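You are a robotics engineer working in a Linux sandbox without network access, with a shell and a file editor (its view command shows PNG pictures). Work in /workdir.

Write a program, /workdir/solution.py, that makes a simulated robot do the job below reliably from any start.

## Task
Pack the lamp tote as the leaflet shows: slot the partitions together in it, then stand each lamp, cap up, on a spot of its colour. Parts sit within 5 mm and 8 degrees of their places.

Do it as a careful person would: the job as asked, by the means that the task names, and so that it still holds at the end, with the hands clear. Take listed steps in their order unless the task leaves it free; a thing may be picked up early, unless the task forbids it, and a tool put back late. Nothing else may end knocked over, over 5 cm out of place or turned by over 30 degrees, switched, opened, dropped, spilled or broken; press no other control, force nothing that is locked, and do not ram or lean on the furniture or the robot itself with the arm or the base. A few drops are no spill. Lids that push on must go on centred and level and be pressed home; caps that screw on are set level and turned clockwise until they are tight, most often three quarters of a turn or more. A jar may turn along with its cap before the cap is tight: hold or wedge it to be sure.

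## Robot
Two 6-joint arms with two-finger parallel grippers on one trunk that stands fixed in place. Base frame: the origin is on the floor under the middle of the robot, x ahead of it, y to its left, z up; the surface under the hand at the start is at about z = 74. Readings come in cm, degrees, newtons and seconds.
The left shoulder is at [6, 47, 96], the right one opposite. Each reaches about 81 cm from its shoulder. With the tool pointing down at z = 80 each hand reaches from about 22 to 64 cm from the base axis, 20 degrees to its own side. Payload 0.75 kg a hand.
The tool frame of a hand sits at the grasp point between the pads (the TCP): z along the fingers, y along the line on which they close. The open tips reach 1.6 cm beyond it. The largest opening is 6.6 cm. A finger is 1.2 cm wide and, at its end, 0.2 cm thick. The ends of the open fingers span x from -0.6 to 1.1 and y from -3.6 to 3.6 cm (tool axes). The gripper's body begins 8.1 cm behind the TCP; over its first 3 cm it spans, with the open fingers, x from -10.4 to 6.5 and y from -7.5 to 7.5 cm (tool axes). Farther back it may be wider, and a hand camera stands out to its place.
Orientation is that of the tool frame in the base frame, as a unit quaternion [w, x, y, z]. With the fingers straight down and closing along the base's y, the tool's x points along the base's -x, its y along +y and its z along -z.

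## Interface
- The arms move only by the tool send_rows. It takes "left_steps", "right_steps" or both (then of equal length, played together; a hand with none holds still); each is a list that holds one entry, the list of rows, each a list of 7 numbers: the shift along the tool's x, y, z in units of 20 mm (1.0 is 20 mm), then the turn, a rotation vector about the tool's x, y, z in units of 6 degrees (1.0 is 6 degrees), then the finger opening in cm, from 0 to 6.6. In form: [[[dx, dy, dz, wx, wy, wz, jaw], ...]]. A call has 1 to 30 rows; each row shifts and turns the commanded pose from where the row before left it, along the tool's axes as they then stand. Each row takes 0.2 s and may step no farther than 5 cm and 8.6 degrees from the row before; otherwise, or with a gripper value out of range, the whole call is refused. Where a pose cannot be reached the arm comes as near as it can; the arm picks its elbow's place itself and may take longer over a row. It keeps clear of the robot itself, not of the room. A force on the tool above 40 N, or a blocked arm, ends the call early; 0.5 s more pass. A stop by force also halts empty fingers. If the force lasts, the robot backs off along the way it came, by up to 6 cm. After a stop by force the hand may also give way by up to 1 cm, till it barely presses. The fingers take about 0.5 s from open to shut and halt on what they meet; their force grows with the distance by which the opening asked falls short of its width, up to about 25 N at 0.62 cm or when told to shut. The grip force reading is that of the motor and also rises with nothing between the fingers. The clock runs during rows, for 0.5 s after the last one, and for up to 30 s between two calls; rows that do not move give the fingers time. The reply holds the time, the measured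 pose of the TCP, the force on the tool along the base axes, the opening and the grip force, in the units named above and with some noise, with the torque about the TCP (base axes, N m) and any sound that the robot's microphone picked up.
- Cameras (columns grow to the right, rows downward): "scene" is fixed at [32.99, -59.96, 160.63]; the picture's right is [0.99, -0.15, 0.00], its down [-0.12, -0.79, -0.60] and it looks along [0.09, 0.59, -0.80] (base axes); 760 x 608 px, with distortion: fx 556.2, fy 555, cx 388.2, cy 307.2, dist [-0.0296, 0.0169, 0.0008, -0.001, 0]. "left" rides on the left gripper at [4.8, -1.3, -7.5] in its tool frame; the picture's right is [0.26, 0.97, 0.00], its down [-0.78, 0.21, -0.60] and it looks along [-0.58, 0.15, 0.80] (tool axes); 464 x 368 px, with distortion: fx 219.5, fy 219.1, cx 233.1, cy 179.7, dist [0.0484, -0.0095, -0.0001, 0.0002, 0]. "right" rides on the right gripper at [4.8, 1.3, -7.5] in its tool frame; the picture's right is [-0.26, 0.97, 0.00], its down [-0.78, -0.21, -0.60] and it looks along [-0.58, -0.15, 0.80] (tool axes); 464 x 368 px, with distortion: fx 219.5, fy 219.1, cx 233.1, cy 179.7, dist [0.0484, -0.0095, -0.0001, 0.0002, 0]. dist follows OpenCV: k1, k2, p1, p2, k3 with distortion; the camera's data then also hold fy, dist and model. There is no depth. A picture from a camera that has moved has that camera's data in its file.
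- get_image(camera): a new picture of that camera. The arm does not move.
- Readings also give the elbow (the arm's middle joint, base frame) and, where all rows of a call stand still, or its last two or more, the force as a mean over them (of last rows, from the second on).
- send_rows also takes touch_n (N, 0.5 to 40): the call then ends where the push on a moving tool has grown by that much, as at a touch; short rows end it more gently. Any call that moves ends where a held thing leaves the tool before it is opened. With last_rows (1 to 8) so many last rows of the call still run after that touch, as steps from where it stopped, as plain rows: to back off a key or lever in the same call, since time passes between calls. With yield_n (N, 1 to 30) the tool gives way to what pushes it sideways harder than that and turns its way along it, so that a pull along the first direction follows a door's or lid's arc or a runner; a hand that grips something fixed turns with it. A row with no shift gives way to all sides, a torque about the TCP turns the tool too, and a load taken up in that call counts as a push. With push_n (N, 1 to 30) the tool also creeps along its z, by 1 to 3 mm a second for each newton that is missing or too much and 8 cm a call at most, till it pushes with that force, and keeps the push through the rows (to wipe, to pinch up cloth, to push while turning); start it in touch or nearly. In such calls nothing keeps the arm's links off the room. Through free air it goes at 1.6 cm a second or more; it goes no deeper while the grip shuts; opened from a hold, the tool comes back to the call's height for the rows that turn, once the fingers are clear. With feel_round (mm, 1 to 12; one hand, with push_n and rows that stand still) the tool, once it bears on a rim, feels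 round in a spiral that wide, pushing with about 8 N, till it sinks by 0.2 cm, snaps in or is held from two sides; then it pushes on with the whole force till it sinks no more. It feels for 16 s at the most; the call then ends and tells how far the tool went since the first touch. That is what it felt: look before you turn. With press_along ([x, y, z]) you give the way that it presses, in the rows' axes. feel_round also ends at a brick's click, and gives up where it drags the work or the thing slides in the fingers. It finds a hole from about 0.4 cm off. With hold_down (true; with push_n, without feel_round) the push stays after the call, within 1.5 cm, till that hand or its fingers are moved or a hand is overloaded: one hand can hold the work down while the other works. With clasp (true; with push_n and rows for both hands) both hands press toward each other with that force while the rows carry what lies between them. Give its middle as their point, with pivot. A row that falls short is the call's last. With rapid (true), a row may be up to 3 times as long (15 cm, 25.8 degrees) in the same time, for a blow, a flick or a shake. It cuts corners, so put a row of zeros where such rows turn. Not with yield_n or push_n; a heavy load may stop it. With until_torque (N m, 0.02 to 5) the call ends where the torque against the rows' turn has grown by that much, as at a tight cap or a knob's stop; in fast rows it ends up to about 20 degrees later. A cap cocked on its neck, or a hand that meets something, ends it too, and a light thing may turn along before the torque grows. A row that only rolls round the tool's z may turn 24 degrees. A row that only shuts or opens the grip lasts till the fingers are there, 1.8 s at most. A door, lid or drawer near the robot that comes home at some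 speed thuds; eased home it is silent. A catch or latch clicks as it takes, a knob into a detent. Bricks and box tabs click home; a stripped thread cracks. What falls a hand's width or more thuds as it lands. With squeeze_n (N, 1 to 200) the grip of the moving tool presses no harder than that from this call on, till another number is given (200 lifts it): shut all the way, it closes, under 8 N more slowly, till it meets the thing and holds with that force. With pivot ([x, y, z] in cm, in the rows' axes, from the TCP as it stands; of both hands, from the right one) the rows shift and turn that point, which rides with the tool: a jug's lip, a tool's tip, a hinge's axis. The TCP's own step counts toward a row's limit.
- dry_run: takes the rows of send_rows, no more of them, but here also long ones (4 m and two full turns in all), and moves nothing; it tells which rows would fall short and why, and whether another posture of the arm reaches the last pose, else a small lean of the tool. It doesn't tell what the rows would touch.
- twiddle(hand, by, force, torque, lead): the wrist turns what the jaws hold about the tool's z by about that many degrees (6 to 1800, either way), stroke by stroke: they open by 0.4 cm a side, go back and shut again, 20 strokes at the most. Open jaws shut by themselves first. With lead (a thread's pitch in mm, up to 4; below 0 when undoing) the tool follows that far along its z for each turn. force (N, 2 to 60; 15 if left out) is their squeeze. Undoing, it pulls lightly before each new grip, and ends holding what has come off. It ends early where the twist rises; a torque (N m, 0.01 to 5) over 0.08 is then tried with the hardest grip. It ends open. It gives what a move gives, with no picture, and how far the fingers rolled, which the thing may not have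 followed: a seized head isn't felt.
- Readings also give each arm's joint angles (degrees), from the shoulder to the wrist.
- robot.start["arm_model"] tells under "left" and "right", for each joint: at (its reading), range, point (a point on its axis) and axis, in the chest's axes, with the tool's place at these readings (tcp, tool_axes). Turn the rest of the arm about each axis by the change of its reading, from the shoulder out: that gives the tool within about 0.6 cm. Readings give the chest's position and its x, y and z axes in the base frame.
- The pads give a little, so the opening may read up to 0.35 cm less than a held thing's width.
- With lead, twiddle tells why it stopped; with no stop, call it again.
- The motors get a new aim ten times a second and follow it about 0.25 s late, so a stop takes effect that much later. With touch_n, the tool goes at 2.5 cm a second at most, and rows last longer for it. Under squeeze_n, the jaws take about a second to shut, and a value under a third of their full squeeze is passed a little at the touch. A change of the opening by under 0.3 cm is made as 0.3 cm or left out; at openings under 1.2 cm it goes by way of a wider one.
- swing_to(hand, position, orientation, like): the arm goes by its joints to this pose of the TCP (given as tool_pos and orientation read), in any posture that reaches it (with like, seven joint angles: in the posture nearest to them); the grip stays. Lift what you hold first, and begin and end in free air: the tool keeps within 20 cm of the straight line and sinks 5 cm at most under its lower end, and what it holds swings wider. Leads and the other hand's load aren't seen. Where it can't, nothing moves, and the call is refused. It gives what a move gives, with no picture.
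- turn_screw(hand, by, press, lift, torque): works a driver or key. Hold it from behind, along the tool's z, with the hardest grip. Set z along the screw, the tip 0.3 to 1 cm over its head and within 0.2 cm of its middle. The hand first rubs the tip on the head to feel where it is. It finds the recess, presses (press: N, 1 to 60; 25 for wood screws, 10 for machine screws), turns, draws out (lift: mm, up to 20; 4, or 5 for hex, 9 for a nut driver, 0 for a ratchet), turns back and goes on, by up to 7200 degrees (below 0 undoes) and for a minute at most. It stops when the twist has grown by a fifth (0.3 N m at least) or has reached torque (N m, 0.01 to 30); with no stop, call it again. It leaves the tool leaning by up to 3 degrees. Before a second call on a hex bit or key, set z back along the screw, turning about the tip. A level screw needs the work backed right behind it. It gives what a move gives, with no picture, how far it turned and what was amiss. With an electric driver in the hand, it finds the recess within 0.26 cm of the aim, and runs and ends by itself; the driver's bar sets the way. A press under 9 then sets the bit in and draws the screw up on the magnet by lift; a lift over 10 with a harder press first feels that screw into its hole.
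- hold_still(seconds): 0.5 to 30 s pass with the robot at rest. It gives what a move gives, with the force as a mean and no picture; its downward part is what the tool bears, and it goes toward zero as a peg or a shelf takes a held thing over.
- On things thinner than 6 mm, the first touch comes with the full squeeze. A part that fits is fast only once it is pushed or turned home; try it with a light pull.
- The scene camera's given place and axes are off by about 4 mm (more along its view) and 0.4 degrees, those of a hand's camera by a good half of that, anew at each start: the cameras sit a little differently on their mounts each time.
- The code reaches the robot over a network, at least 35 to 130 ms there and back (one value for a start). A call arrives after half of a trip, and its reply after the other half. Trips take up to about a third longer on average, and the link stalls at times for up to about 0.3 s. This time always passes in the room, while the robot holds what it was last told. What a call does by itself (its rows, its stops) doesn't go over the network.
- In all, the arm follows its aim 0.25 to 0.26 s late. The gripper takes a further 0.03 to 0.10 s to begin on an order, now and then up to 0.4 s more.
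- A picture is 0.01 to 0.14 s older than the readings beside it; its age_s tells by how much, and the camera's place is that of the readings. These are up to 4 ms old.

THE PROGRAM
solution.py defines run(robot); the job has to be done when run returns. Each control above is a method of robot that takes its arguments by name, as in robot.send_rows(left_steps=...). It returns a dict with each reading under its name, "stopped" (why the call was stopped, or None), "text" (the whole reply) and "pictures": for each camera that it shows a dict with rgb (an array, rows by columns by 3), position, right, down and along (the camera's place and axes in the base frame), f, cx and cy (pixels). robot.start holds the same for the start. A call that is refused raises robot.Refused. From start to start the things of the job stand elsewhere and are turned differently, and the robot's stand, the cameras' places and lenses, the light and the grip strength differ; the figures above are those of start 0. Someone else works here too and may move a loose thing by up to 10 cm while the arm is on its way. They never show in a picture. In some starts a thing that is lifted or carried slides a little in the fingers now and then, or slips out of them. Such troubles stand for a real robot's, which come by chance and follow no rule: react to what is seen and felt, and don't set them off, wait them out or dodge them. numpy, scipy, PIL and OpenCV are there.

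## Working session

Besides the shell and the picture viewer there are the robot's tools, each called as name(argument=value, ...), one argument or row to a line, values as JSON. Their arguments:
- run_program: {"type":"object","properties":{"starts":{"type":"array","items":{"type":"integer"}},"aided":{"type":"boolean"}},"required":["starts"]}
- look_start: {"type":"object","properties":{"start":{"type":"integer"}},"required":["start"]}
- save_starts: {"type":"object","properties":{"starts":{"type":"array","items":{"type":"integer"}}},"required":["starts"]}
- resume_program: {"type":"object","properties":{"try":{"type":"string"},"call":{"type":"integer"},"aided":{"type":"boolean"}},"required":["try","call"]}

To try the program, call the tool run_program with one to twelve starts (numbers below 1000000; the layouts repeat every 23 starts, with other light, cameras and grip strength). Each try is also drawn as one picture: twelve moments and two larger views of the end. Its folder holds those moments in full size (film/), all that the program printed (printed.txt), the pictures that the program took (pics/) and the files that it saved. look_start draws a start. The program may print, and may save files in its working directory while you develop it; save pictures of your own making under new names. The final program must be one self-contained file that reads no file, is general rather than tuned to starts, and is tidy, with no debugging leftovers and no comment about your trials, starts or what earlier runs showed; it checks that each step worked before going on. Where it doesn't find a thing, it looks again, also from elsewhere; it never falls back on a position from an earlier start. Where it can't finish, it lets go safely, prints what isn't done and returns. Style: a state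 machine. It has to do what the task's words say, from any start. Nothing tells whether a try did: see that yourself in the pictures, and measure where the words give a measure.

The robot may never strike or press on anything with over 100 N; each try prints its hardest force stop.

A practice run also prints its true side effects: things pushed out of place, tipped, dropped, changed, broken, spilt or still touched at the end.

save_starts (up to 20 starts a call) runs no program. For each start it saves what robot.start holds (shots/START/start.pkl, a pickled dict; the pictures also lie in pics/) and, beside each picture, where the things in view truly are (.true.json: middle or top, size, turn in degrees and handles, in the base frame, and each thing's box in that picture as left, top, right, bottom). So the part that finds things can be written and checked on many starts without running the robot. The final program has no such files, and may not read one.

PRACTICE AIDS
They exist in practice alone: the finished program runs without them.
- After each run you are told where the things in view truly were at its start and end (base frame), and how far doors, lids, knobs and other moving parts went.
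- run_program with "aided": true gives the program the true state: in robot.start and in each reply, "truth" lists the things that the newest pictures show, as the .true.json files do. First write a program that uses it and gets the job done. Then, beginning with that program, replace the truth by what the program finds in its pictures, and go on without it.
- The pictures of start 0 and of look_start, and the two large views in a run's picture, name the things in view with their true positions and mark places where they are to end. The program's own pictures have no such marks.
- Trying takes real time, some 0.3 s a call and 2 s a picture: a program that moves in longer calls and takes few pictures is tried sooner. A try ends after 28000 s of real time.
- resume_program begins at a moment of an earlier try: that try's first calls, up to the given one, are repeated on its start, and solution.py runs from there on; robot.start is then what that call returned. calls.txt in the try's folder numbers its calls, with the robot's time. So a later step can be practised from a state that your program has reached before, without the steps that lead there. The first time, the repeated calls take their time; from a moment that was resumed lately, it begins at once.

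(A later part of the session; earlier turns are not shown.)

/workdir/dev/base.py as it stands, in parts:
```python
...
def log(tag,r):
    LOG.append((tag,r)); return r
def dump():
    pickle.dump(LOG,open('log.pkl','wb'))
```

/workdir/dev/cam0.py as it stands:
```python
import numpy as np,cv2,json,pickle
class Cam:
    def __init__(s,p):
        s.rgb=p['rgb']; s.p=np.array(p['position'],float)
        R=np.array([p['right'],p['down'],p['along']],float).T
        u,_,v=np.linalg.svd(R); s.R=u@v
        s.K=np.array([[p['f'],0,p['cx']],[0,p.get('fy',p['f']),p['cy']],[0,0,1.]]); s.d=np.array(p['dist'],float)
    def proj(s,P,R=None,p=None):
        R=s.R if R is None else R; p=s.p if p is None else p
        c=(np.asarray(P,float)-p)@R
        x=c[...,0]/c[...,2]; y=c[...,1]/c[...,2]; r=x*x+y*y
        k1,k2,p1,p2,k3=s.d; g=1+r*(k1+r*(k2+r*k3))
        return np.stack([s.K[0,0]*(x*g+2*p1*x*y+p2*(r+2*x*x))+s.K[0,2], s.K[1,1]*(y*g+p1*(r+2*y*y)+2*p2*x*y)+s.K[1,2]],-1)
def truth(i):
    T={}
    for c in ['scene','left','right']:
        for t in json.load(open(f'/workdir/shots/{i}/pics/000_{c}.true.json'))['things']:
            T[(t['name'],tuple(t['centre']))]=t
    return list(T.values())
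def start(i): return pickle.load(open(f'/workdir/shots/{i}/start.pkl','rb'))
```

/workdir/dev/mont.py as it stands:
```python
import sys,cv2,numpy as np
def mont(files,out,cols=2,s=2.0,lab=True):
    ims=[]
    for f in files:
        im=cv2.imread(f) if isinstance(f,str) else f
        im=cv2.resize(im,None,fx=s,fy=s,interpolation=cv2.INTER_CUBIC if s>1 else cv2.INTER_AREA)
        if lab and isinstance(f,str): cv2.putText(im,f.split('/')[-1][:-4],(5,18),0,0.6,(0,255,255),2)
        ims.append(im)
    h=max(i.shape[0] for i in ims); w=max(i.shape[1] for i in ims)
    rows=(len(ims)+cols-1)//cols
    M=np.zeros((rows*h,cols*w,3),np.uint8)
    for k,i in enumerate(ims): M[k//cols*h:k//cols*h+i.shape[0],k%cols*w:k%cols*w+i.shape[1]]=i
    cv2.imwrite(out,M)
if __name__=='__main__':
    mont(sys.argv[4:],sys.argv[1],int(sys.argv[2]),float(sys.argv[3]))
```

View /workdir/tmp/a.png

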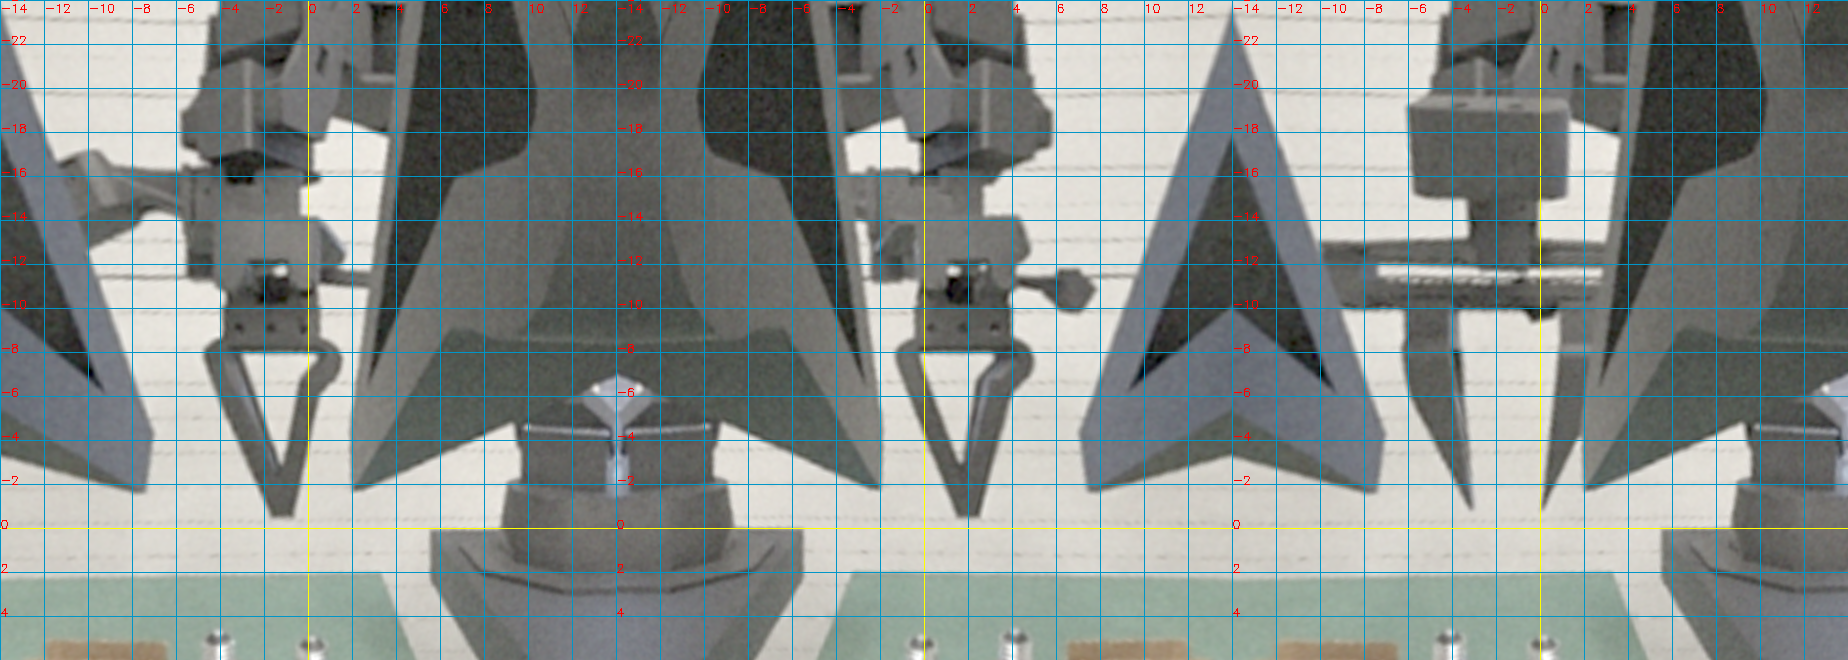

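```bash
mkdir -p /workdir/src; cd /workdir/src; cat > a_math.py <<'E'
"""Pack the lamp tote: long partition, four short partitions, then the ten lamps.

The arms are soft and read their own pose some degrees off, so the program first calibrates them
on the tote's spots, finds every part by fitting its shape to the hand cameras' pictures, and
servoes each move with the joints' friction taken up.  Lengths are in cm, angles in radians.
"""
import itertools

import cv2
import numpy as np
from scipy.spatial.transform import Rotation

DEG = np.pi / 180
UP = np.array([0.0, 0.0, 1.0])
TABLE_Z = 74.0


# ---------------------------------------------------------------- poses

def unit(v):
    v = np.asarray(v, float)
    return v / np.maximum(np.linalg.norm(v, axis=-1, keepdims=True), 1e-12)


def rot(v):
    return cv2.Rodrigues(np.asarray(v, float))[0]


def rotvec(R):
    return Rotation.from_matrix(R).as_rotvec()


def pose(R=None, p=(0, 0, 0)):
    T = np.eye(4)
    if R is not None:
        T[:3, :3] = R
    T[:3, 3] = p
    return T


def inv(T):
    return pose(T[:3, :3].T, -T[:3, :3].T @ T[:3, 3])


def apply(T, P):
    return np.asarray(P, float) @ T[:3, :3].T + T[:3, 3]


def flat_pose(x, y, yaw, z=TABLE_Z):
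    return pose(rot([0, 0, yaw]), [x, y, z])


def flat_of(T):
    return np.array([T[0, 3], T[1, 3], np.arctan2(T[1, 0], T[0, 0])])


def shifted(T, d):
    return pose(T[:3, :3], T[:3, 3] + d)


def twisted(T, x):
    """T turned by x[:3] about its own origin and shifted by x[3:], both along the outer axes."""
    return pose(rot(x[:3]) @ T[:3, :3], T[:3, 3] + x[3:])


def twist_between(A, B):
    """The x for which twisted(A, x) is B."""
    return np.r_[rotvec(B[:3, :3] @ A[:3, :3].T), B[:3, 3] - A[:3, 3]]


def spread(turn, shift):
    """Covariance of a twist from standard deviations in degrees and cm."""
    return np.diag(np.r_[np.ones(3) * turn * DEG, np.ones(3) * shift] ** 2)


def wrap(a):
    return (a + np.pi) % (2 * np.pi) - np.pi


def heading(a):
    return np.array([np.cos(a), np.sin(a), 0.0])


def tool_axes(azimuth, tilt, flipped=False):
    """Fingers leaning by tilt toward azimuth, jaws level; the camera trails unless flipped."""
    R = rot([0, 0, azimuth]) @ rot([0, -tilt, 0])
    return R @ np.diag([1.0, -1, -1] if flipped else [-1.0, 1, -1])


def grid(*axes):
    return np.stack(np.meshgrid(*axes, indexing='ij'), -1).reshape(-1, len(axes)).astype(float)


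E
cat > b_kin.py <<'E'
# ---------------------------------------------------------------- kinematics

JOINTS = [0, 1, 3, 4, 5, 6]
LINK_TO_TOOL = np.array([[0.0, 0, 1], [0, 1, 0], [-1, 0, 0]])


def turn_x(a):
    c, s = np.cos(a), np.sin(a)
    return np.array([[1, 0, 0], [0, c, -s], [0, s, c]])


def turn_y(a):
    c, s = np.cos(a), np.sin(a)
    return np.array([[c, 0, s], [0, 1, 0], [-s, 0, c]])


def turn_z(a):
    c, s = np.cos(a), np.sin(a)
    return np.array([[c, -s, 0], [s, c, 0], [0, 0, 1]])


class Chain:
    """Geometry of one arm: waist, shoulder, elbow and a three-axis wrist."""

    def __init__(self, start, side):
        model = start['arm_model'][side]
        points = np.array(model['point'])
        at = np.array(model['at'])[JOINTS] * DEG
        self.mirror = np.sign(model['axis'][0][2])
        self.shoulder = points[1] + np.round(start['chest position'])
        upper = points[3] - points[1]
        self.upper = np.linalg.norm(upper)
        self.fore = np.linalg.norm(points[5] - points[3])
        self.hand = np.linalg.norm(model['tcp'] - points[5])
        self.crank = np.arctan2(upper @ heading(self.mirror * at[0]), upper[2]) - at[1]
        self.low, self.high = np.array(model['range'])[JOINTS].T * DEG

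    def frames(self, q):
        """Tool pose, elbow, wrist and the six joint axes."""
        base = turn_z(self.mirror * q[0])
        lean = q[1] + self.crank
        elbow = self.shoulder + self.upper * base @ [np.sin(lean), 0, np.cos(lean)]
        fore = base @ turn_y(q[1] + q[2] - np.pi / 2)
        wrist = elbow + self.fore * fore[:, 0]
        link = fore @ turn_x(self.mirror * q[3]) @ turn_y(q[4])
        R = link @ turn_x(self.mirror * q[5]) @ LINK_TO_TOOL
        axes = np.array([self.mirror * UP, base[:, 1], base[:, 1], self.mirror * fore[:, 0],
                         link[:, 1], self.mirror * link[:, 0]])
        return pose(R, wrist + self.hand * link[:, 0]), elbow, wrist, axes

    def fk(self, q):
        return self.frames(q)[0]

    def jacobian(self, q):
        T, elbow, wrist, axes = self.frames(q)
        pivots = np.array([self.shoulder, self.shoulder, elbow, wrist, wrist, wrist])
        return np.vstack([axes.T, np.cross(axes, T[:3, 3] - pivots).T])

    def ik(self, T):
        """Joint angles with the elbow up and the wrist bent down, or None beyond reach."""
        w = T[:3, 3] - self.hand * T[:3, 2] - self.shoulder
        d = np.linalg.norm(w)
        c = (d * d - self.upper ** 2 - self.fore ** 2) / (2 * self.upper * self.fore)
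        if abs(c) >= 1:
            return None
        bend, waist = np.arccos(c), np.arctan2(w[1], w[0])
        lean = np.arctan2(np.hypot(w[0], w[1]), w[2]) - np.arctan2(
            self.fore * np.sin(bend), self.upper + self.fore * c)
        q1, q2 = lean - self.crank, bend + self.crank
        M = (turn_z(waist) @ turn_y(q1 + q2 - np.pi / 2)).T @ T[:3, :3] @ LINK_TO_TOOL.T
        return np.array([self.mirror * waist, q1, q2, self.mirror * np.arctan2(M[1, 0], -M[2, 0]),
                         np.arccos(np.clip(M[0, 0], -1, 1)),
                         self.mirror * np.arctan2(M[0, 1], M[0, 2])])

    def read(self, reply, side):
        """Joint angles, sharpened by the finer reading of the tool's place."""
        q = np.array(reply[side + '_joint angles'])[JOINTS] * DEG
        w, x, y, z = reply[side + '_orientation']
        T = pose(Rotation.from_quat([x, y, z, w]).as_matrix(), reply[side + '_tool_pos'])
        weight = 1 / np.r_[[0.04 * DEG] * 3, [0.01] * 3]
        A = np.vstack([self.jacobian(q) * weight[:, None], np.eye(6) / (0.04 * DEG)])
        b = np.r_[twist_between(self.fk(q), T) * weight, np.zeros(6)]
        return q + np.linalg.lstsq(A, b, rcond=None)[0]


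E
cd ..; cat > tmp/t.py <<'E'
import pickle
exec(open('src/a_math.py').read()+open('src/b_kin.py').read())
np.set_printoptions(precision=3,suppress=True,linewidth=200)
for st in (0,10,17):
    L=pickle.load(open(f'runs/004_start{st}/log.pkl','rb'))
    for h in ('left','right'):
        ch=Chain(L[0][1],h); print(ch.shoulder,ch.upper,ch.fore,ch.hand,ch.crank/DEG)
        E=[];Q=[];M=[];C=[]
        for k,(t,r) in enumerate(L):
            if t!='go' or r['cmd'][0]!=h: continue
            q=np.array(r[h+'_joint angles'])[JOINTS]*DEG
            E.append(ch.fk(q)[:3,3]-r[h+'_tool_pos']); q2=ch.read(r,h); C.append(r['chest position'])
            if q[4]>0: Q.append((ch.ik(ch.fk(q2))-q)/DEG)
            p=L[k+1][1]['pictures'][h]; M.append((inv(ch.fk(q2))@pose(np.array([p['right'],p['down'],p['along']]).T,p['position']))[:3].T.ravel())
        print(np.mean(E,0),np.std(E,0),np.abs(Q).max(0),np.std(C,0)); print(np.mean(M,0).round(4).tolist(),np.std(M,0)[-3:])
E
python3 tmp/t.py
```

```text
[ 6. 47. 96.] 30.585848034671198 30.001858275780183 19.9806531424776 11.223471903302071
[-0.006 -0.006 -0.006] [0.031 0.026 0.032] [0.06  0.058 0.061 0.05  0.082 0.059] [0. 0. 0.]
[0.2569, 0.9664, -0.0002, -0.7757, 0.2061, -0.5965, -0.5765, 0.1534, 0.8026, 4.7455, -1.283, -7.4472] [0.034 0.041 0.021]
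[  6. -47.  96.] 30.583861757469414 30.00021833253885 19.971702481260827 11.224291384307723
[-0.004 -0.006 -0.   ] [0.032 0.02  0.038] [0.068 0.065 0.049 0.072 0.059 0.062] [0. 0. 0.]
[-0.2559, 0.9667, -0.0005, -0.7753, -0.2056, -0.5972, -0.5774, -0.1524, 0.8021, 4.792, 1.2413, -7.553] [0.06  0.053 0.021]
[ 6. 47. 96.] 30.581749459440672 29.995883050845492 19.981213676851564 11.237936840822545
[ 0.001  0.005 -0.016] [0.025 0.025 0.037] [0.068 0.062 0.054 0.077 0.069 0.045] [0. 0. 0.]
[0.2562, 0.9666, 0.0002, -0.7751, 0.2056, -0.5975, -0.5776, 0.1529, 0.8019, 4.7477, -1.2712, -7.4507] [0.031 0.038 0.03 ]
[  6. -47.  96.] 30.587033200361226 29.998114940775864 19.981301258927054 11.22519049212359
[-0.    -0.003  0.005] [0.03  0.024 0.03 ] [0.064 0.055 0.068 0.077 0.086 0.069] [0. 0. 0.]
[-0.2565, 0.9665, 0.0006, -0.7752, -0.2054, -0.5973, -0.5772, -0.1537, 0.802, 4.7856, 1.2471, -7.5319] [0.05  0.053 0.021]
[ 6. 47. 96.] 30.583794728581342 30.00110831286071 19.970933879015274 11.226497211775554
[-0.006 -0.002 -0.   ] [0.025 0.025 0.037] [0.07  0.088 0.055 0.089 0.043 0.081] [0. 0. 0.]
[0.2567, 0.9665, 0.0009, -0.7749, 0.2063, -0.5974, -0.5776, 0.1527, 0.8019, 4.7548, -1.2629, -7.4526] [0.034 0.047 0.026]
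[  6. -47.  96.] 30.582797452162545 30.001368302129155 19.982081973608256 11.228536624764468
[-0.01   0.005 -0.009] [0.032 0.022 0.032] [0.064 0.065 0.064 0.106 0.065 0.067] [0. 0. 0.]
[-0.2566, 0.9665, 0.0, -0.7757, -0.2059, -0.5966, -0.5766, -0.1531, 0.8026, 4.7804, 1.2418, -7.5373] [0.053 0.037 0.022]
```

```bash
cd /workdir/src; cat > c_view.py <<'E'
# ---------------------------------------------------------------- pictures

COLOURS = ['red', 'yellow', 'green', 'blue', 'white']
MAT_RGB = np.array([93.0, 116.0, 99.0])
# Weights on red, green and blue for the contrasts that outlines are looked for in.
BRIGHT = np.array([1.0, 1.0, 1.0]) / 3
NOT_MAT = np.array([1.0, -2.0, 1.0])
BROWN = np.array([1.0, -0.3, -0.7])
PAINT = np.array([[0.6, -0.5, -0.1], [0.4, 0.2, -0.6], [-0.7, 0.9, -0.2], [-0.4, -0.3, 0.7],
                  [0.9, -1.0, 0.7]])
# A finger as two convex pieces: tool x, distance from the pad, tool z.
FINGER = [np.array([[0.6, 0, 1.6], [-0.6, 0, 1.6], [0.6, 0.25, 1.6], [-0.6, 0.25, 1.6],
                    [1.5, 0.2, -3.9], [1.5, 2.0, -3.9], [-3.0, 0.3, -5.8], [-3.0, 2.2, -5.8]]),
          np.array([[x, y, z] for y in (0.25, 2.2) for x, z in
                    ((1.4, -3.7), (2.5, -4.4), (2.95, -5.1), (2.9, -5.8), (2.0, -6.9), (-2.0, -6.9))])]


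def ramp(x, a, b):
    return np.clip((x - a) / (b - a), 0, 1)


class View:
    """A picture, balanced on the green mat, with its lens and the camera's pose T."""

    def __init__(self, picture, gain=None):
        self.K = np.array([[picture['f'], 0, picture['cx']],
                           [0, picture.get('fy', picture['f']), picture['cy']], [0, 0, 1.0]])
        self.dist = np.array(picture.get('dist', np.zeros(5)), float)
        u, _, v = np.linalg.svd(np.array([picture['right'], picture['down'], picture['along']]).T)
        self.T = pose(u @ v, picture['position'])
        rgb = cv2.GaussianBlur(np.asarray(picture['rgb'], np.float32)[..., :3], (0, 0), 0.7)
        self.size = np.array(rgb.shape[1::-1])
        log = np.log(rgb + 4)
        green = log[..., 1] - (log[..., 0] + log[..., 2]) / 2
        mat = (green > 0.11) & (green < 0.33) & (abs(log[..., 0] - log[..., 2]) < 0.3) & (rgb[..., 1] > 55)
        if mat.mean() > 0.04:
            gain = MAT_RGB / np.median(rgb[mat], axis=0)
        self.gain = np.ones(3) if gain is None else gain
        self.rgb = rgb * self.gain.astype(np.float32)
        self.blocked = np.zeros(rgb.shape[:2], np.uint8)
        self.doubt = spread(0.5, 0.5)
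        self._kinds = None

    def project(self, P):
        """Pixels of world points; points behind or far beside the lens fall outside the picture."""
        c = (np.asarray(P, float) - self.T[:3, 3]) @ self.T[:3, :3]
        z = np.maximum(c[..., 2], 1e-3)
        x, y = c[..., 0] / z, c[..., 1] / z
        r = np.minimum(x * x + y * y, 2.5)
        k1, k2, p1, p2, k3 = self.dist[:5]
        g = 1 + r * (k1 + r * (k2 + r * k3))
        uv = np.stack([self.K[0, 0] * (x * g + p2 * r) + self.K[0, 2],
                       self.K[1, 1] * (y * g + p1 * r) + self.K[1, 2]], -1)
        near = r < 2.5
        uv[..., 0] += near * self.K[0, 0] * 2 * x * (p1 * y + p2 * x)
        uv[..., 1] += near * self.K[1, 1] * 2 * y * (p1 * y + p2 * x)
        return np.clip(uv, -2e4, 2e4)

    def on_level(self, uv, z):
        """Where the rays of these pixels meet the level z."""
        n = cv2.undistortPoints(np.asarray(uv, float).reshape(-1, 1, 2), self.K, self.dist)[:, 0]
        d = np.c_[n, np.ones(len(n))] @ self.T[:3, :3].T
        return self.T[:3, 3] + d * ((z - self.T[2, 3]) / np.minimum(d[:, 2], -1e-3))[:, None]

    def lookup(self, image, uv):
        """The image's values at these pixels and whether each is in the picture and unblocked."""
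        ij = np.rint(uv).astype(int)
        inside = (ij >= 2).all(-1) & (ij < self.size - 2).all(-1)
        i, j = np.clip(ij[..., 0], 0, self.size[0] - 1), np.clip(ij[..., 1], 0, self.size[1] - 1)
        return image[j, i], inside & (self.blocked[j, i] == 0)

    def sees(self, P):
        return self.lookup(self.blocked, self.project(P))[1]

    def block(self, corners, margin=3):
        """Mask out the picture of a convex body."""
        pairs = np.array(list(itertools.combinations(range(len(corners)), 2)))
        t = np.linspace(0, 1, 6)[:, None, None]
        P = (corners[pairs[:, 0]] * t + corners[pairs[:, 1]] * (1 - t)).reshape(-1, 3)
        P = P[(P - self.T[:3, 3]) @ self.T[:3, 2] > 0.5]
        if len(P) > 2:
            hull = cv2.convexHull(np.rint(self.project(P)).astype(np.int32))
            cv2.fillConvexPoly(self.blocked, hull, 1)
            cv2.polylines(self.blocked, [hull], True, 1, 2 * margin)

    def block_fingers(self, tool, jaw, margin=4):
        for side in (-1, 1):
            for piece in FINGER:
                self.block(apply(tool, (piece + [0, jaw / 2, 0]) * [1, side, 1]), margin)

    def kind(self, name):
        """How surely each pixel shows a paint colour, the mat, card or plain grey (0 to 1)."""
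        if self._kinds is None:
            rgb = cv2.GaussianBlur(self.rgb, (0, 0), 0.7)
            log = np.log(rgb + 4)
            u, v = log[..., 0] - log[..., 1], log[..., 2] - log[..., 1]
            top, green = rgb.max(-1), -(u + v) / 2
            lit = ramp(top, 22, 36)
            plain = ramp(green, 0.14, 0.08) * ramp(abs(u - v), 0.42, 0.3)
            self._kinds = {
                'red': ramp(u, 0.5, 0.75) * ramp(u + v, 0.1, 0.35) * lit,
                'yellow': ramp(-v - 2 * u, 0.2, 0.5) * ramp(u, -0.15, -0.03) * ramp(v, -0.6, -0.8) * lit,
                'green': ramp(u, -0.4, -0.6) * ramp(v, -0.2, -0.4) * lit,
                'blue': ramp(v - u, 0.45, 0.7) * ramp(v, 0.12, 0.28) * lit,
                'white': plain * ramp(top, 70, 105),
                'plain': plain,
                'mat': ramp(green, 0.08, 0.14) * ramp(green, 0.5, 0.36) * ramp(u, -0.03, -0.1)
                * ramp(v, 0.12, 0.02) * lit,
                'card': ramp(u - v, 0.3, 0.48) * ramp(u, 0.04, 0.13) * ramp(u + v, 0.25, 0.05)
                * ramp(-v - 2 * u, 0.65, 0.4) * lit}
        return self._kinds[name]


# ---------------------------------------------------------------- fitting outlines

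class Outline:
    """Sample points of a body's edges, in its own frame.

    Each has a tangent, a direction toward the side on which its contrast is higher, that
    contrast, and how far off (in pixels) such an edge is expected to be read.
    """

    def __init__(self):
        self.rows = []

    def points(self, P, tangent, inward, contrast, noise=0.5):
        P = np.atleast_2d(P)
        parts = [np.broadcast_to(x, P.shape) for x in (P, tangent, inward, contrast)]
        self.rows.append(np.hstack(parts + [np.full((len(P), 1), noise)]))

    def line(self, a, b, inward, contrast, noise=0.5, step=0.5):
        a, b = np.array(a, float), np.array(b, float)
        n = max(1, int(np.linalg.norm(b - a) / step))
        self.points(a + (b - a) * ((np.arange(n) + 0.5) / n)[:, None], unit(b - a), inward, contrast, noise)

    def table(self):
        return np.vstack(self.rows) if self.rows else np.zeros((0, 13))


def box(T, low, high):
    return T, np.array(low, float), np.array(high, float)


def hidden(eye, P, boxes):
    """Which points one of the boxes hides from the eye."""
    out = np.zeros(len(P), bool)
    for T, low, high in boxes:
        Ti = inv(T)
        e = apply(Ti, eye)
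        d = apply(Ti, P) - e
        d[abs(d) < 1e-9] = 1e-9
        a, b = (low + 0.02 - e) / d, (high - 0.02 - e) / d
        enter, leave = np.minimum(a, b).max(1), np.maximum(a, b).min(1)
        out |= (enter < leave) & (leave > 0) & (enter < 1)
    return out


class Probe:
    """A body's outline laid over a view, with the edge strength along each sample's normal."""

    STEP = 0.5

    def __init__(self, view, shape, T, boxes, reach):
        eye = view.T[:3, 3]
        S = shape.outline(apply(inv(T), eye)).table()
        P = apply(T, S[:, :3])
        keep = view.sees(P) & ~hidden(eye, P, list(boxes) + shape.boxes(T))
        S, P = S[keep], P[keep]
        uv = view.project(P)
        along = unit(view.project(P + 0.02 * S[:, 3:6] @ T[:3, :3].T) - uv)
        normal = along[:, ::-1] * [1, -1]
        inward = view.project(P + 0.02 * S[:, 6:9] @ T[:3, :3].T) - uv
        normal *= np.where((normal * inward).sum(1) < 0, -1, 1)[:, None]
        gradient = np.stack([((view.project(P + 0.01 * e) - uv) * normal).sum(1) / 0.01 for e in np.eye(3)], 1)
        self.J = np.hstack([np.cross(P - T[:3, 3], gradient), gradient])
        self.noise, self.uv, self.normal, self.samples, self.n = S[:, 12], uv, normal, S, len(S)
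        self.s = np.arange(-reach - 1, reach + 1.01, self.STEP)
        self.strength = np.zeros((self.n, len(self.s)))
        if self.n:
            offsets = np.r_[self.s[0] - self.STEP, self.s, self.s[-1] + self.STEP]
            Q = (uv[:, None] + normal[:, None] * offsets[:, None])
            profile = sum(cv2.remap(view.rgb, (Q + t * along[:, None]).astype(np.float32), None,
                                    cv2.INTER_LINEAR, borderMode=cv2.BORDER_REPLICATE)
                          for t in (-1.2, 0, 1.2)) / 3
            value = (profile * S[:, None, 9:12]).sum(-1)
            level = profile[:, 1:-1].mean(-1) + 25
            self.strength = (value[:, 2:] - value[:, :-2]) / level * view.lookup(view.blocked, Q[:, 1:-1])[1]

    def scores(self, twists, blur):
        """Mean edge evidence with the body moved by each twist."""
        evidence = ramp(self.strength, 0.015, 0.06).astype(np.float32)
        evidence = cv2.GaussianBlur(evidence, (0, 1), blur / self.STEP, sigmaY=0.01)
        k = np.rint((twists @ self.J.T - self.s[0]) / self.STEP).astype(int)
        ok = (k >= 0) & (k < len(self.s))
        return (evidence[np.arange(self.n), np.clip(k, 0, len(self.s) - 1)] * ok).mean(1)

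    def matches(self, width):
        """Offset of the likeliest edge on each normal, and how clear it is (0 to 1)."""
        D = self.strength
        peak = (D[:, 1:-1] >= D[:, :-2]) & (D[:, 1:-1] > D[:, 2:]) & (D[:, 1:-1] > 0.018)
        merit = peak * np.minimum(D[:, 1:-1], 0.1) * np.exp(-0.5 * (self.s[1:-1] / width) ** 2)
        k, i = merit.argmax(1) + 1, np.arange(self.n)
        a, b, c = D[i, k - 1], D[i, k], D[i, k + 1]
        fine = np.clip(0.5 * (a - c) / np.minimum(a - 2 * b + c, -1e-9), -0.5, 0.5)
        return self.s[k] + fine * self.STEP, (merit.max(1) > 0) * ramp(b, 0.01, 0.05)


class Fit:
    """The pose T of a body that best lays its outline on the edges in some views.

    cov is the doubt of the first guess as a twist.  With private set, each camera may also be off
    by its view's doubt.  share is the part of the outline in sight that found its edge.
    """

    CORRELATED = 8.0

    def __init__(self, views, shape, guess, cov, boxes=(), private=False, search=True):
        self.views, self.shape, self.boxes, self.guess = views, shape, boxes, guess
        self.cov = cov + 1e-10 * np.eye(6)
        self.private = private
        self.x = np.zeros(6 + 6 * len(views))
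        self.prior = np.zeros((len(self.x), len(self.x)))
        self.prior[:6, :6] = np.linalg.inv(self.cov)
        for k, view in enumerate(views):
            lever = np.eye(6)
            lever[3:, :3] = np.cross(guess[:3, 3] - view.T[:3, 3], np.eye(3))
            doubt = lever @ view.doubt @ lever.T if private else np.zeros((6, 6))
            self.prior[6 + 6 * k:12 + 6 * k, 6 + 6 * k:12 + 6 * k] = np.linalg.inv(doubt + 1e-12 * np.eye(6))
        if search:
            self.search()
        for width in (2.5, 1.8, 1.3, 1.1):
            self.refine(width)
        self.T = twisted(guess, self.x[:6])
        self.surprise = float(np.sqrt(self.x @ self.prior @ self.x))

    def seen_pose(self, k):
        return twisted(self.guess, self.x[:6] + self.x[6 + 6 * k:12 + 6 * k])

    def probes(self, reach):
        return [Probe(v, self.shape, self.seen_pose(k), self.boxes, reach) for k, v in enumerate(self.views)]

    def search(self):
        """Narrow a cloud of twists drawn from the doubt down to the best supported one."""
        probes = [p for p in self.probes(14) if p.n]
        if not probes:
            return
        total = sum(p.n for p in probes)
        pixels = max(np.sqrt(np.median(((p.J @ self.cov) * p.J).sum(1))) for p in probes)
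        rng = np.random.default_rng(0)
        root = np.linalg.cholesky(self.cov)
        cloud = np.vstack([np.zeros(6), rng.normal(size=(900, 6)) * 1.3])
        for scale in (0.45, 0.25, 0.14, 0.08):
            blur = float(np.clip(pixels * scale, 0.6, 3.0))
            score = sum(p.scores(cloud @ root.T, blur) * p.n for p in probes) / total
            best = cloud[np.argsort(0.003 * (cloud ** 2).sum(1) - score)[:25]]
            cloud = np.vstack([best, np.repeat(best, 16, 0) + rng.normal(size=(400, 6)) * scale])
        self.x[:6] = root @ best[0]

    def refine(self, width):
        probes = self.probes(2.5 * width)
        J, found, clear, noise = np.zeros((0, len(self.x))), [], [], []
        for k, probe in enumerate(probes):
            rows = np.zeros((probe.n, len(self.x)))
            rows[:, :6] = rows[:, 6 + 6 * k:12 + 6 * k] = probe.J
            offset, weight = probe.matches(width)
            J, found = np.vstack([J, rows]), np.r_[found, offset]
            clear, noise = np.r_[clear, weight], np.r_[noise, probe.noise]
        step = np.zeros(len(self.x))
        for _ in range(5):
            miss = found - J @ step
            weight = clear / (1 + (miss / (0.5 * width)) ** 2) ** 2 / noise ** 2 / self.CORRELATED
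            data = J.T @ (J * weight[:, None])
            step = np.linalg.solve(data + self.prior, J.T @ (weight * found) - self.prior @ self.x)
        self.x = self.x + step
        hits = (clear > 0.2) & (abs(found - J @ step) < 1.0)
        self.hits, self.seen = int(hits.sum()), len(hits)
        self.share = self.hits / max(self.seen, 1)
        self.info = data[:6, :6]
        self.pull = J[:, :6].T @ (weight * (found - J @ step))
        self.doubt = np.linalg.inv(data + self.prior)[:6, :6]


E
cat > d_shapes.py <<'E'
# ---------------------------------------------------------------- shapes

PITCH = 5.7


class Tote:
    """Origin under its middle, x along its length toward the white spots."""

    HALF = np.array([14.55, 6.0])
    HEIGHT, WALL, FLOOR, SPOT = 5.4, 0.3, 0.3, 1.37

    def spot(self, colour, row):
        return np.array([(colour - 2) * PITCH, row * PITCH / 2, self.FLOOR])

    def sides(self):
        for axis, sign in itertools.product((0, 1), (-1, 1)):
            yield np.eye(3)[axis] * sign, np.eye(3)[1 - axis], self.HALF[axis], self.HALF[1 - axis]

    def boxes(self, T):
        walls = []
        for out, along, far, half in self.sides():
            a, b = out * (far - self.WALL) - along * half, out * far + along * half + UP * self.HEIGHT
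            walls.append(box(T, np.minimum(a, b), np.maximum(a, b)))
        return walls

    def outline(self, eye):
        edges = Outline()
        top = UP * self.HEIGHT
        for out, along, far, half in self.sides():
            a, b = out * far - along * (half - 0.5), out * far + along * (half - 0.5)
            facing = (eye @ out - far) / np.linalg.norm(eye - out * far - along * (eye @ along))
            if facing > 0.12:
                edges.line(a + top, b + top, -out, BRIGHT, 0.6)
                edges.line(a, b, UP, NOT_MAT, 1.0)
            elif facing < 0.02:
                edges.line(a + top, b + top, -out, NOT_MAT)
            if facing < -0.1:
                edges.line(a + top - out * self.WALL, b + top - out * self.WALL, out, BRIGHT, 0.6)
        for corner in grid((-1, 1), (-1, 1)):
            beyond = eye[:2] * corner - self.HALF
            if beyond.max() > 0.5 and beyond.min() < 0:
                foot = np.r_[corner * self.HALF, 0]
                edges.line(foot + 0.8 * UP, foot + top - 0.4 * UP, np.r_[-corner, 0], NOT_MAT, 0.6)
        ring = np.array([heading(a) for a in np.arange(20) * np.pi / 10])
        for colour, row in itertools.product(range(5), (-1, 1)):
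            edges.points(self.spot(colour, row) + self.SPOT * ring, np.cross(UP, ring), -ring,
                         BRIGHT if COLOURS[colour] == 'white' else PAINT[colour], 0.3)
        return edges


TOTE = Tote()


E
cd ..; cat > dev/lib.py <<'E'
import pickle,glob,sys,json,time
sys.path.insert(0,'/workdir/dev')
from mont import mont
for _f in sorted(glob.glob('/workdir/src/*.py')): exec(compile(open(_f).read(),_f,'exec'))
np.set_printoptions(precision=3,suppress=True,linewidth=200)
def draw(view,items,s=2,boxes=(),blocked=True,gamma=0.75):
    im=(255*np.clip(view.rgb[:,:,::-1]/255,0,1)**gamma).astype(np.uint8)
    im=cv2.resize(im,None,fx=s,fy=s,interpolation=cv2.INTER_CUBIC)
    if blocked:
        cs,_=cv2.findContours(cv2.resize(view.blocked,None,fx=s,fy=s,interpolation=cv2.INTER_NEAREST),cv2.RETR_LIST,cv2.CHAIN_APPROX_NONE)
        cv2.drawContours(im,cs,-1,(255,200,0),1)
    for shape,T in items:
        p=Probe(view,shape,T,boxes,3)
        if not p.n: continue
        o,c=p.matches(1.1)
        for uv,a,b in zip(p.uv,o,c):
            cv2.circle(im,tuple(np.rint(((uv+.5)*s-.5)*16).astype(int).tolist()),int(8*s),(255,0,255) if (b>.2 and abs(a)<1) else (0,255,255),-1,cv2.LINE_AA,4)
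    return im
E
cat > tmp/t.py <<'E'
import sys; sys.path.insert(0,'/workdir/tmp'); sys.path.insert(0,'/workdir/dev')
import spots0
from lib import *
D=pickle.load(open('tmp/D.pkl','rb'))
OUT={};ims=[];res={}
for st in D:
    L=pickle.load(open(f'runs/004_start{st}/log.pkl','rb')); OUT[st]=[]
    for d in D[st]:
        h=d['h']; v=View(L[d['k']][1]['pictures'][h]); ch=Chain(L[0][1],h)
        mount=inv(ch.fk(ch.read(L[0][1],h)))@View(L[0][1]['pictures'][h]).T
        v.block_fingers(v.T@inv(mount),6.6)
        g=v.T@inv(pose(d['R'],d['p']+[0,0,.3]))
        t0=time.time(); f=Fit([v],TOTE,g,spread(1,.3)); t0=time.time()-t0
        OUT[st].append(dict(h=h,k=d['k'],rel=inv(v.T)@f.T,cam=v.T,mount=mount,share=f.share,hits=f.hits,doubt=f.doubt,T=f.T))
        p=Probe(v,TOTE,f.T,(),3); o,c=p.matches(1.1)
        for S,a,b,Jr in zip(p.samples,o,c,p.J):
            if b>.5 and abs(a)<1.5:
                key=('spot' if S[2]==.3 else 'bottom' if S[2]==0 else 'rim' if S[2]==5.4 else 'vert', 'x' if abs(S[3])>.99 else 'y' if abs(S[4])>.99 else '', tuple(S[9:12].round(1)),'in' if S[2]==5.4 and S[:2]@S[6:8]>0 else '')
                if key[0]=='spot': key=(key[0],key[2])
                res.setdefault(key,[]).append(a)
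        if len(OUT[st])%13==5: ims.append(draw(v,[(TOTE,f.T)],1.35)); print(f.hits,f.seen,f.surprise,t0,np.sqrt(np.diag(f.doubt))/np.r_[[DEG]*3,1,1,1])
    print(st,np.round([o['share'] for o in OUT[st]],2))
for k,v in sorted(res.items(),key=str): print([str(x) if not isinstance(x,tuple) else [float(y) for y in x] for x in k],len(v),'%.2f %.2f'%(np.mean(v),np.std(v)))
pickle.dump(OUT,open('tmp/OUT.pkl','wb'))
mont(ims[:6],'tmp/a.png',3,1)
E
python3 tmp/t.py
```

```text
235 298 1.1238148776360548 0.01978158950805664 [0.182 0.251 0.099 0.016 0.027 0.037]
288 365 0.4789621709235525 0.022124528884887695 [0.166 0.174 0.093 0.014 0.012 0.023]
260 314 1.5546251870442946 0.019550323486328125 [0.355 0.249 0.086 0.014 0.015 0.047]
0 [0.8  0.72 0.69 0.67 0.79 0.75 0.82 0.68 0.75 0.71 0.84 0.67 0.69 0.69 0.79 0.76 0.78 0.79 0.83 0.81 0.79 0.8  0.84 0.8  0.82 0.74 0.76 0.78 0.74 0.87 0.83 0.82 0.8  0.74 0.83 0.78 0.78 0.8  0.86]
296 379 0.4664675740309392 0.02190566062927246 [0.182 0.262 0.08  0.011 0.016 0.035]
323 420 0.733109607922273 0.026287555694580078 [0.214 0.302 0.095 0.016 0.036 0.054]
277 401 0.3953363486994023 0.027508020401000977 [0.203 0.309 0.093 0.016 0.023 0.039]
10 [0.79 0.89 0.73 0.74 0.78 0.8  0.83 0.78 0.82 0.83 0.84 0.84 0.73 0.8  0.84 0.81 0.76 0.77 0.73 0.76 0.83 0.79 0.74 0.78 0.79 0.8  0.83 0.78 0.81 0.78 0.69 0.72 0.8  0.75 0.82 0.87 0.71 0.76]
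243 327 0.6621683926458575 0.02027583122253418 [0.175 0.353 0.113 0.022 0.034 0.048]
299 424 0.5732294423376205 0.02364969253540039 [0.139 0.272 0.124 0.023 0.054 0.036]
223 272 0.451059290858116 0.018217086791992188 [0.222 0.559 0.131 0.025 0.034 0.055]
17 [0.72 0.68 0.74 0.68 0.74 0.71 0.69 0.79 0.73 0.84 0.79 0.72 0.79 0.72 0.84 0.79 0.79 0.71 0.82 0.79 0.73 0.77 0.81 0.85 0.79 0.79 0.33 0.81 0.79 0.73 0.82 0.77 0.81 0.8  0.82 0.7  0.73 0.81 0.7 ]
['bottom', 'x', [1.0, -2.0, 1.0], ''] 1176 -0.11 0.37
['bottom', 'y', [1.0, -2.0, 1.0], ''] 599 -0.25 0.50
['rim', 'x', [0.3, 0.3, 0.3], ''] 1135 -0.11 0.24
['rim', 'x', [0.3, 0.3, 0.3], 'in'] 4129 -1.18 0.24
['rim', 'x', [1.0, -2.0, 1.0], ''] 7546 0.07 0.39
['rim', 'y', [0.3, 0.3, 0.3], ''] 710 -0.63 0.38
['rim', 'y', [0.3, 0.3, 0.3], 'in'] 914 -1.27 0.26
['rim', 'y', [1.0, -2.0, 1.0], ''] 2118 0.35 0.54
['spot', [-0.4, -0.3, 0.7]] 4013 0.07 0.22
['spot', [-0.7, 0.9, -0.2]] 4241 0.17 0.19
['spot', [0.3, 0.3, 0.3]] 3338 -0.46 0.28
['spot', [0.4, 0.2, -0.6]] 4110 -0.28 0.18
['spot', [0.6, -0.5, -0.1]] 3540 0.04 0.21
['vert', '', [1.0, -2.0, 1.0], ''] 825 0.19 0.46
```

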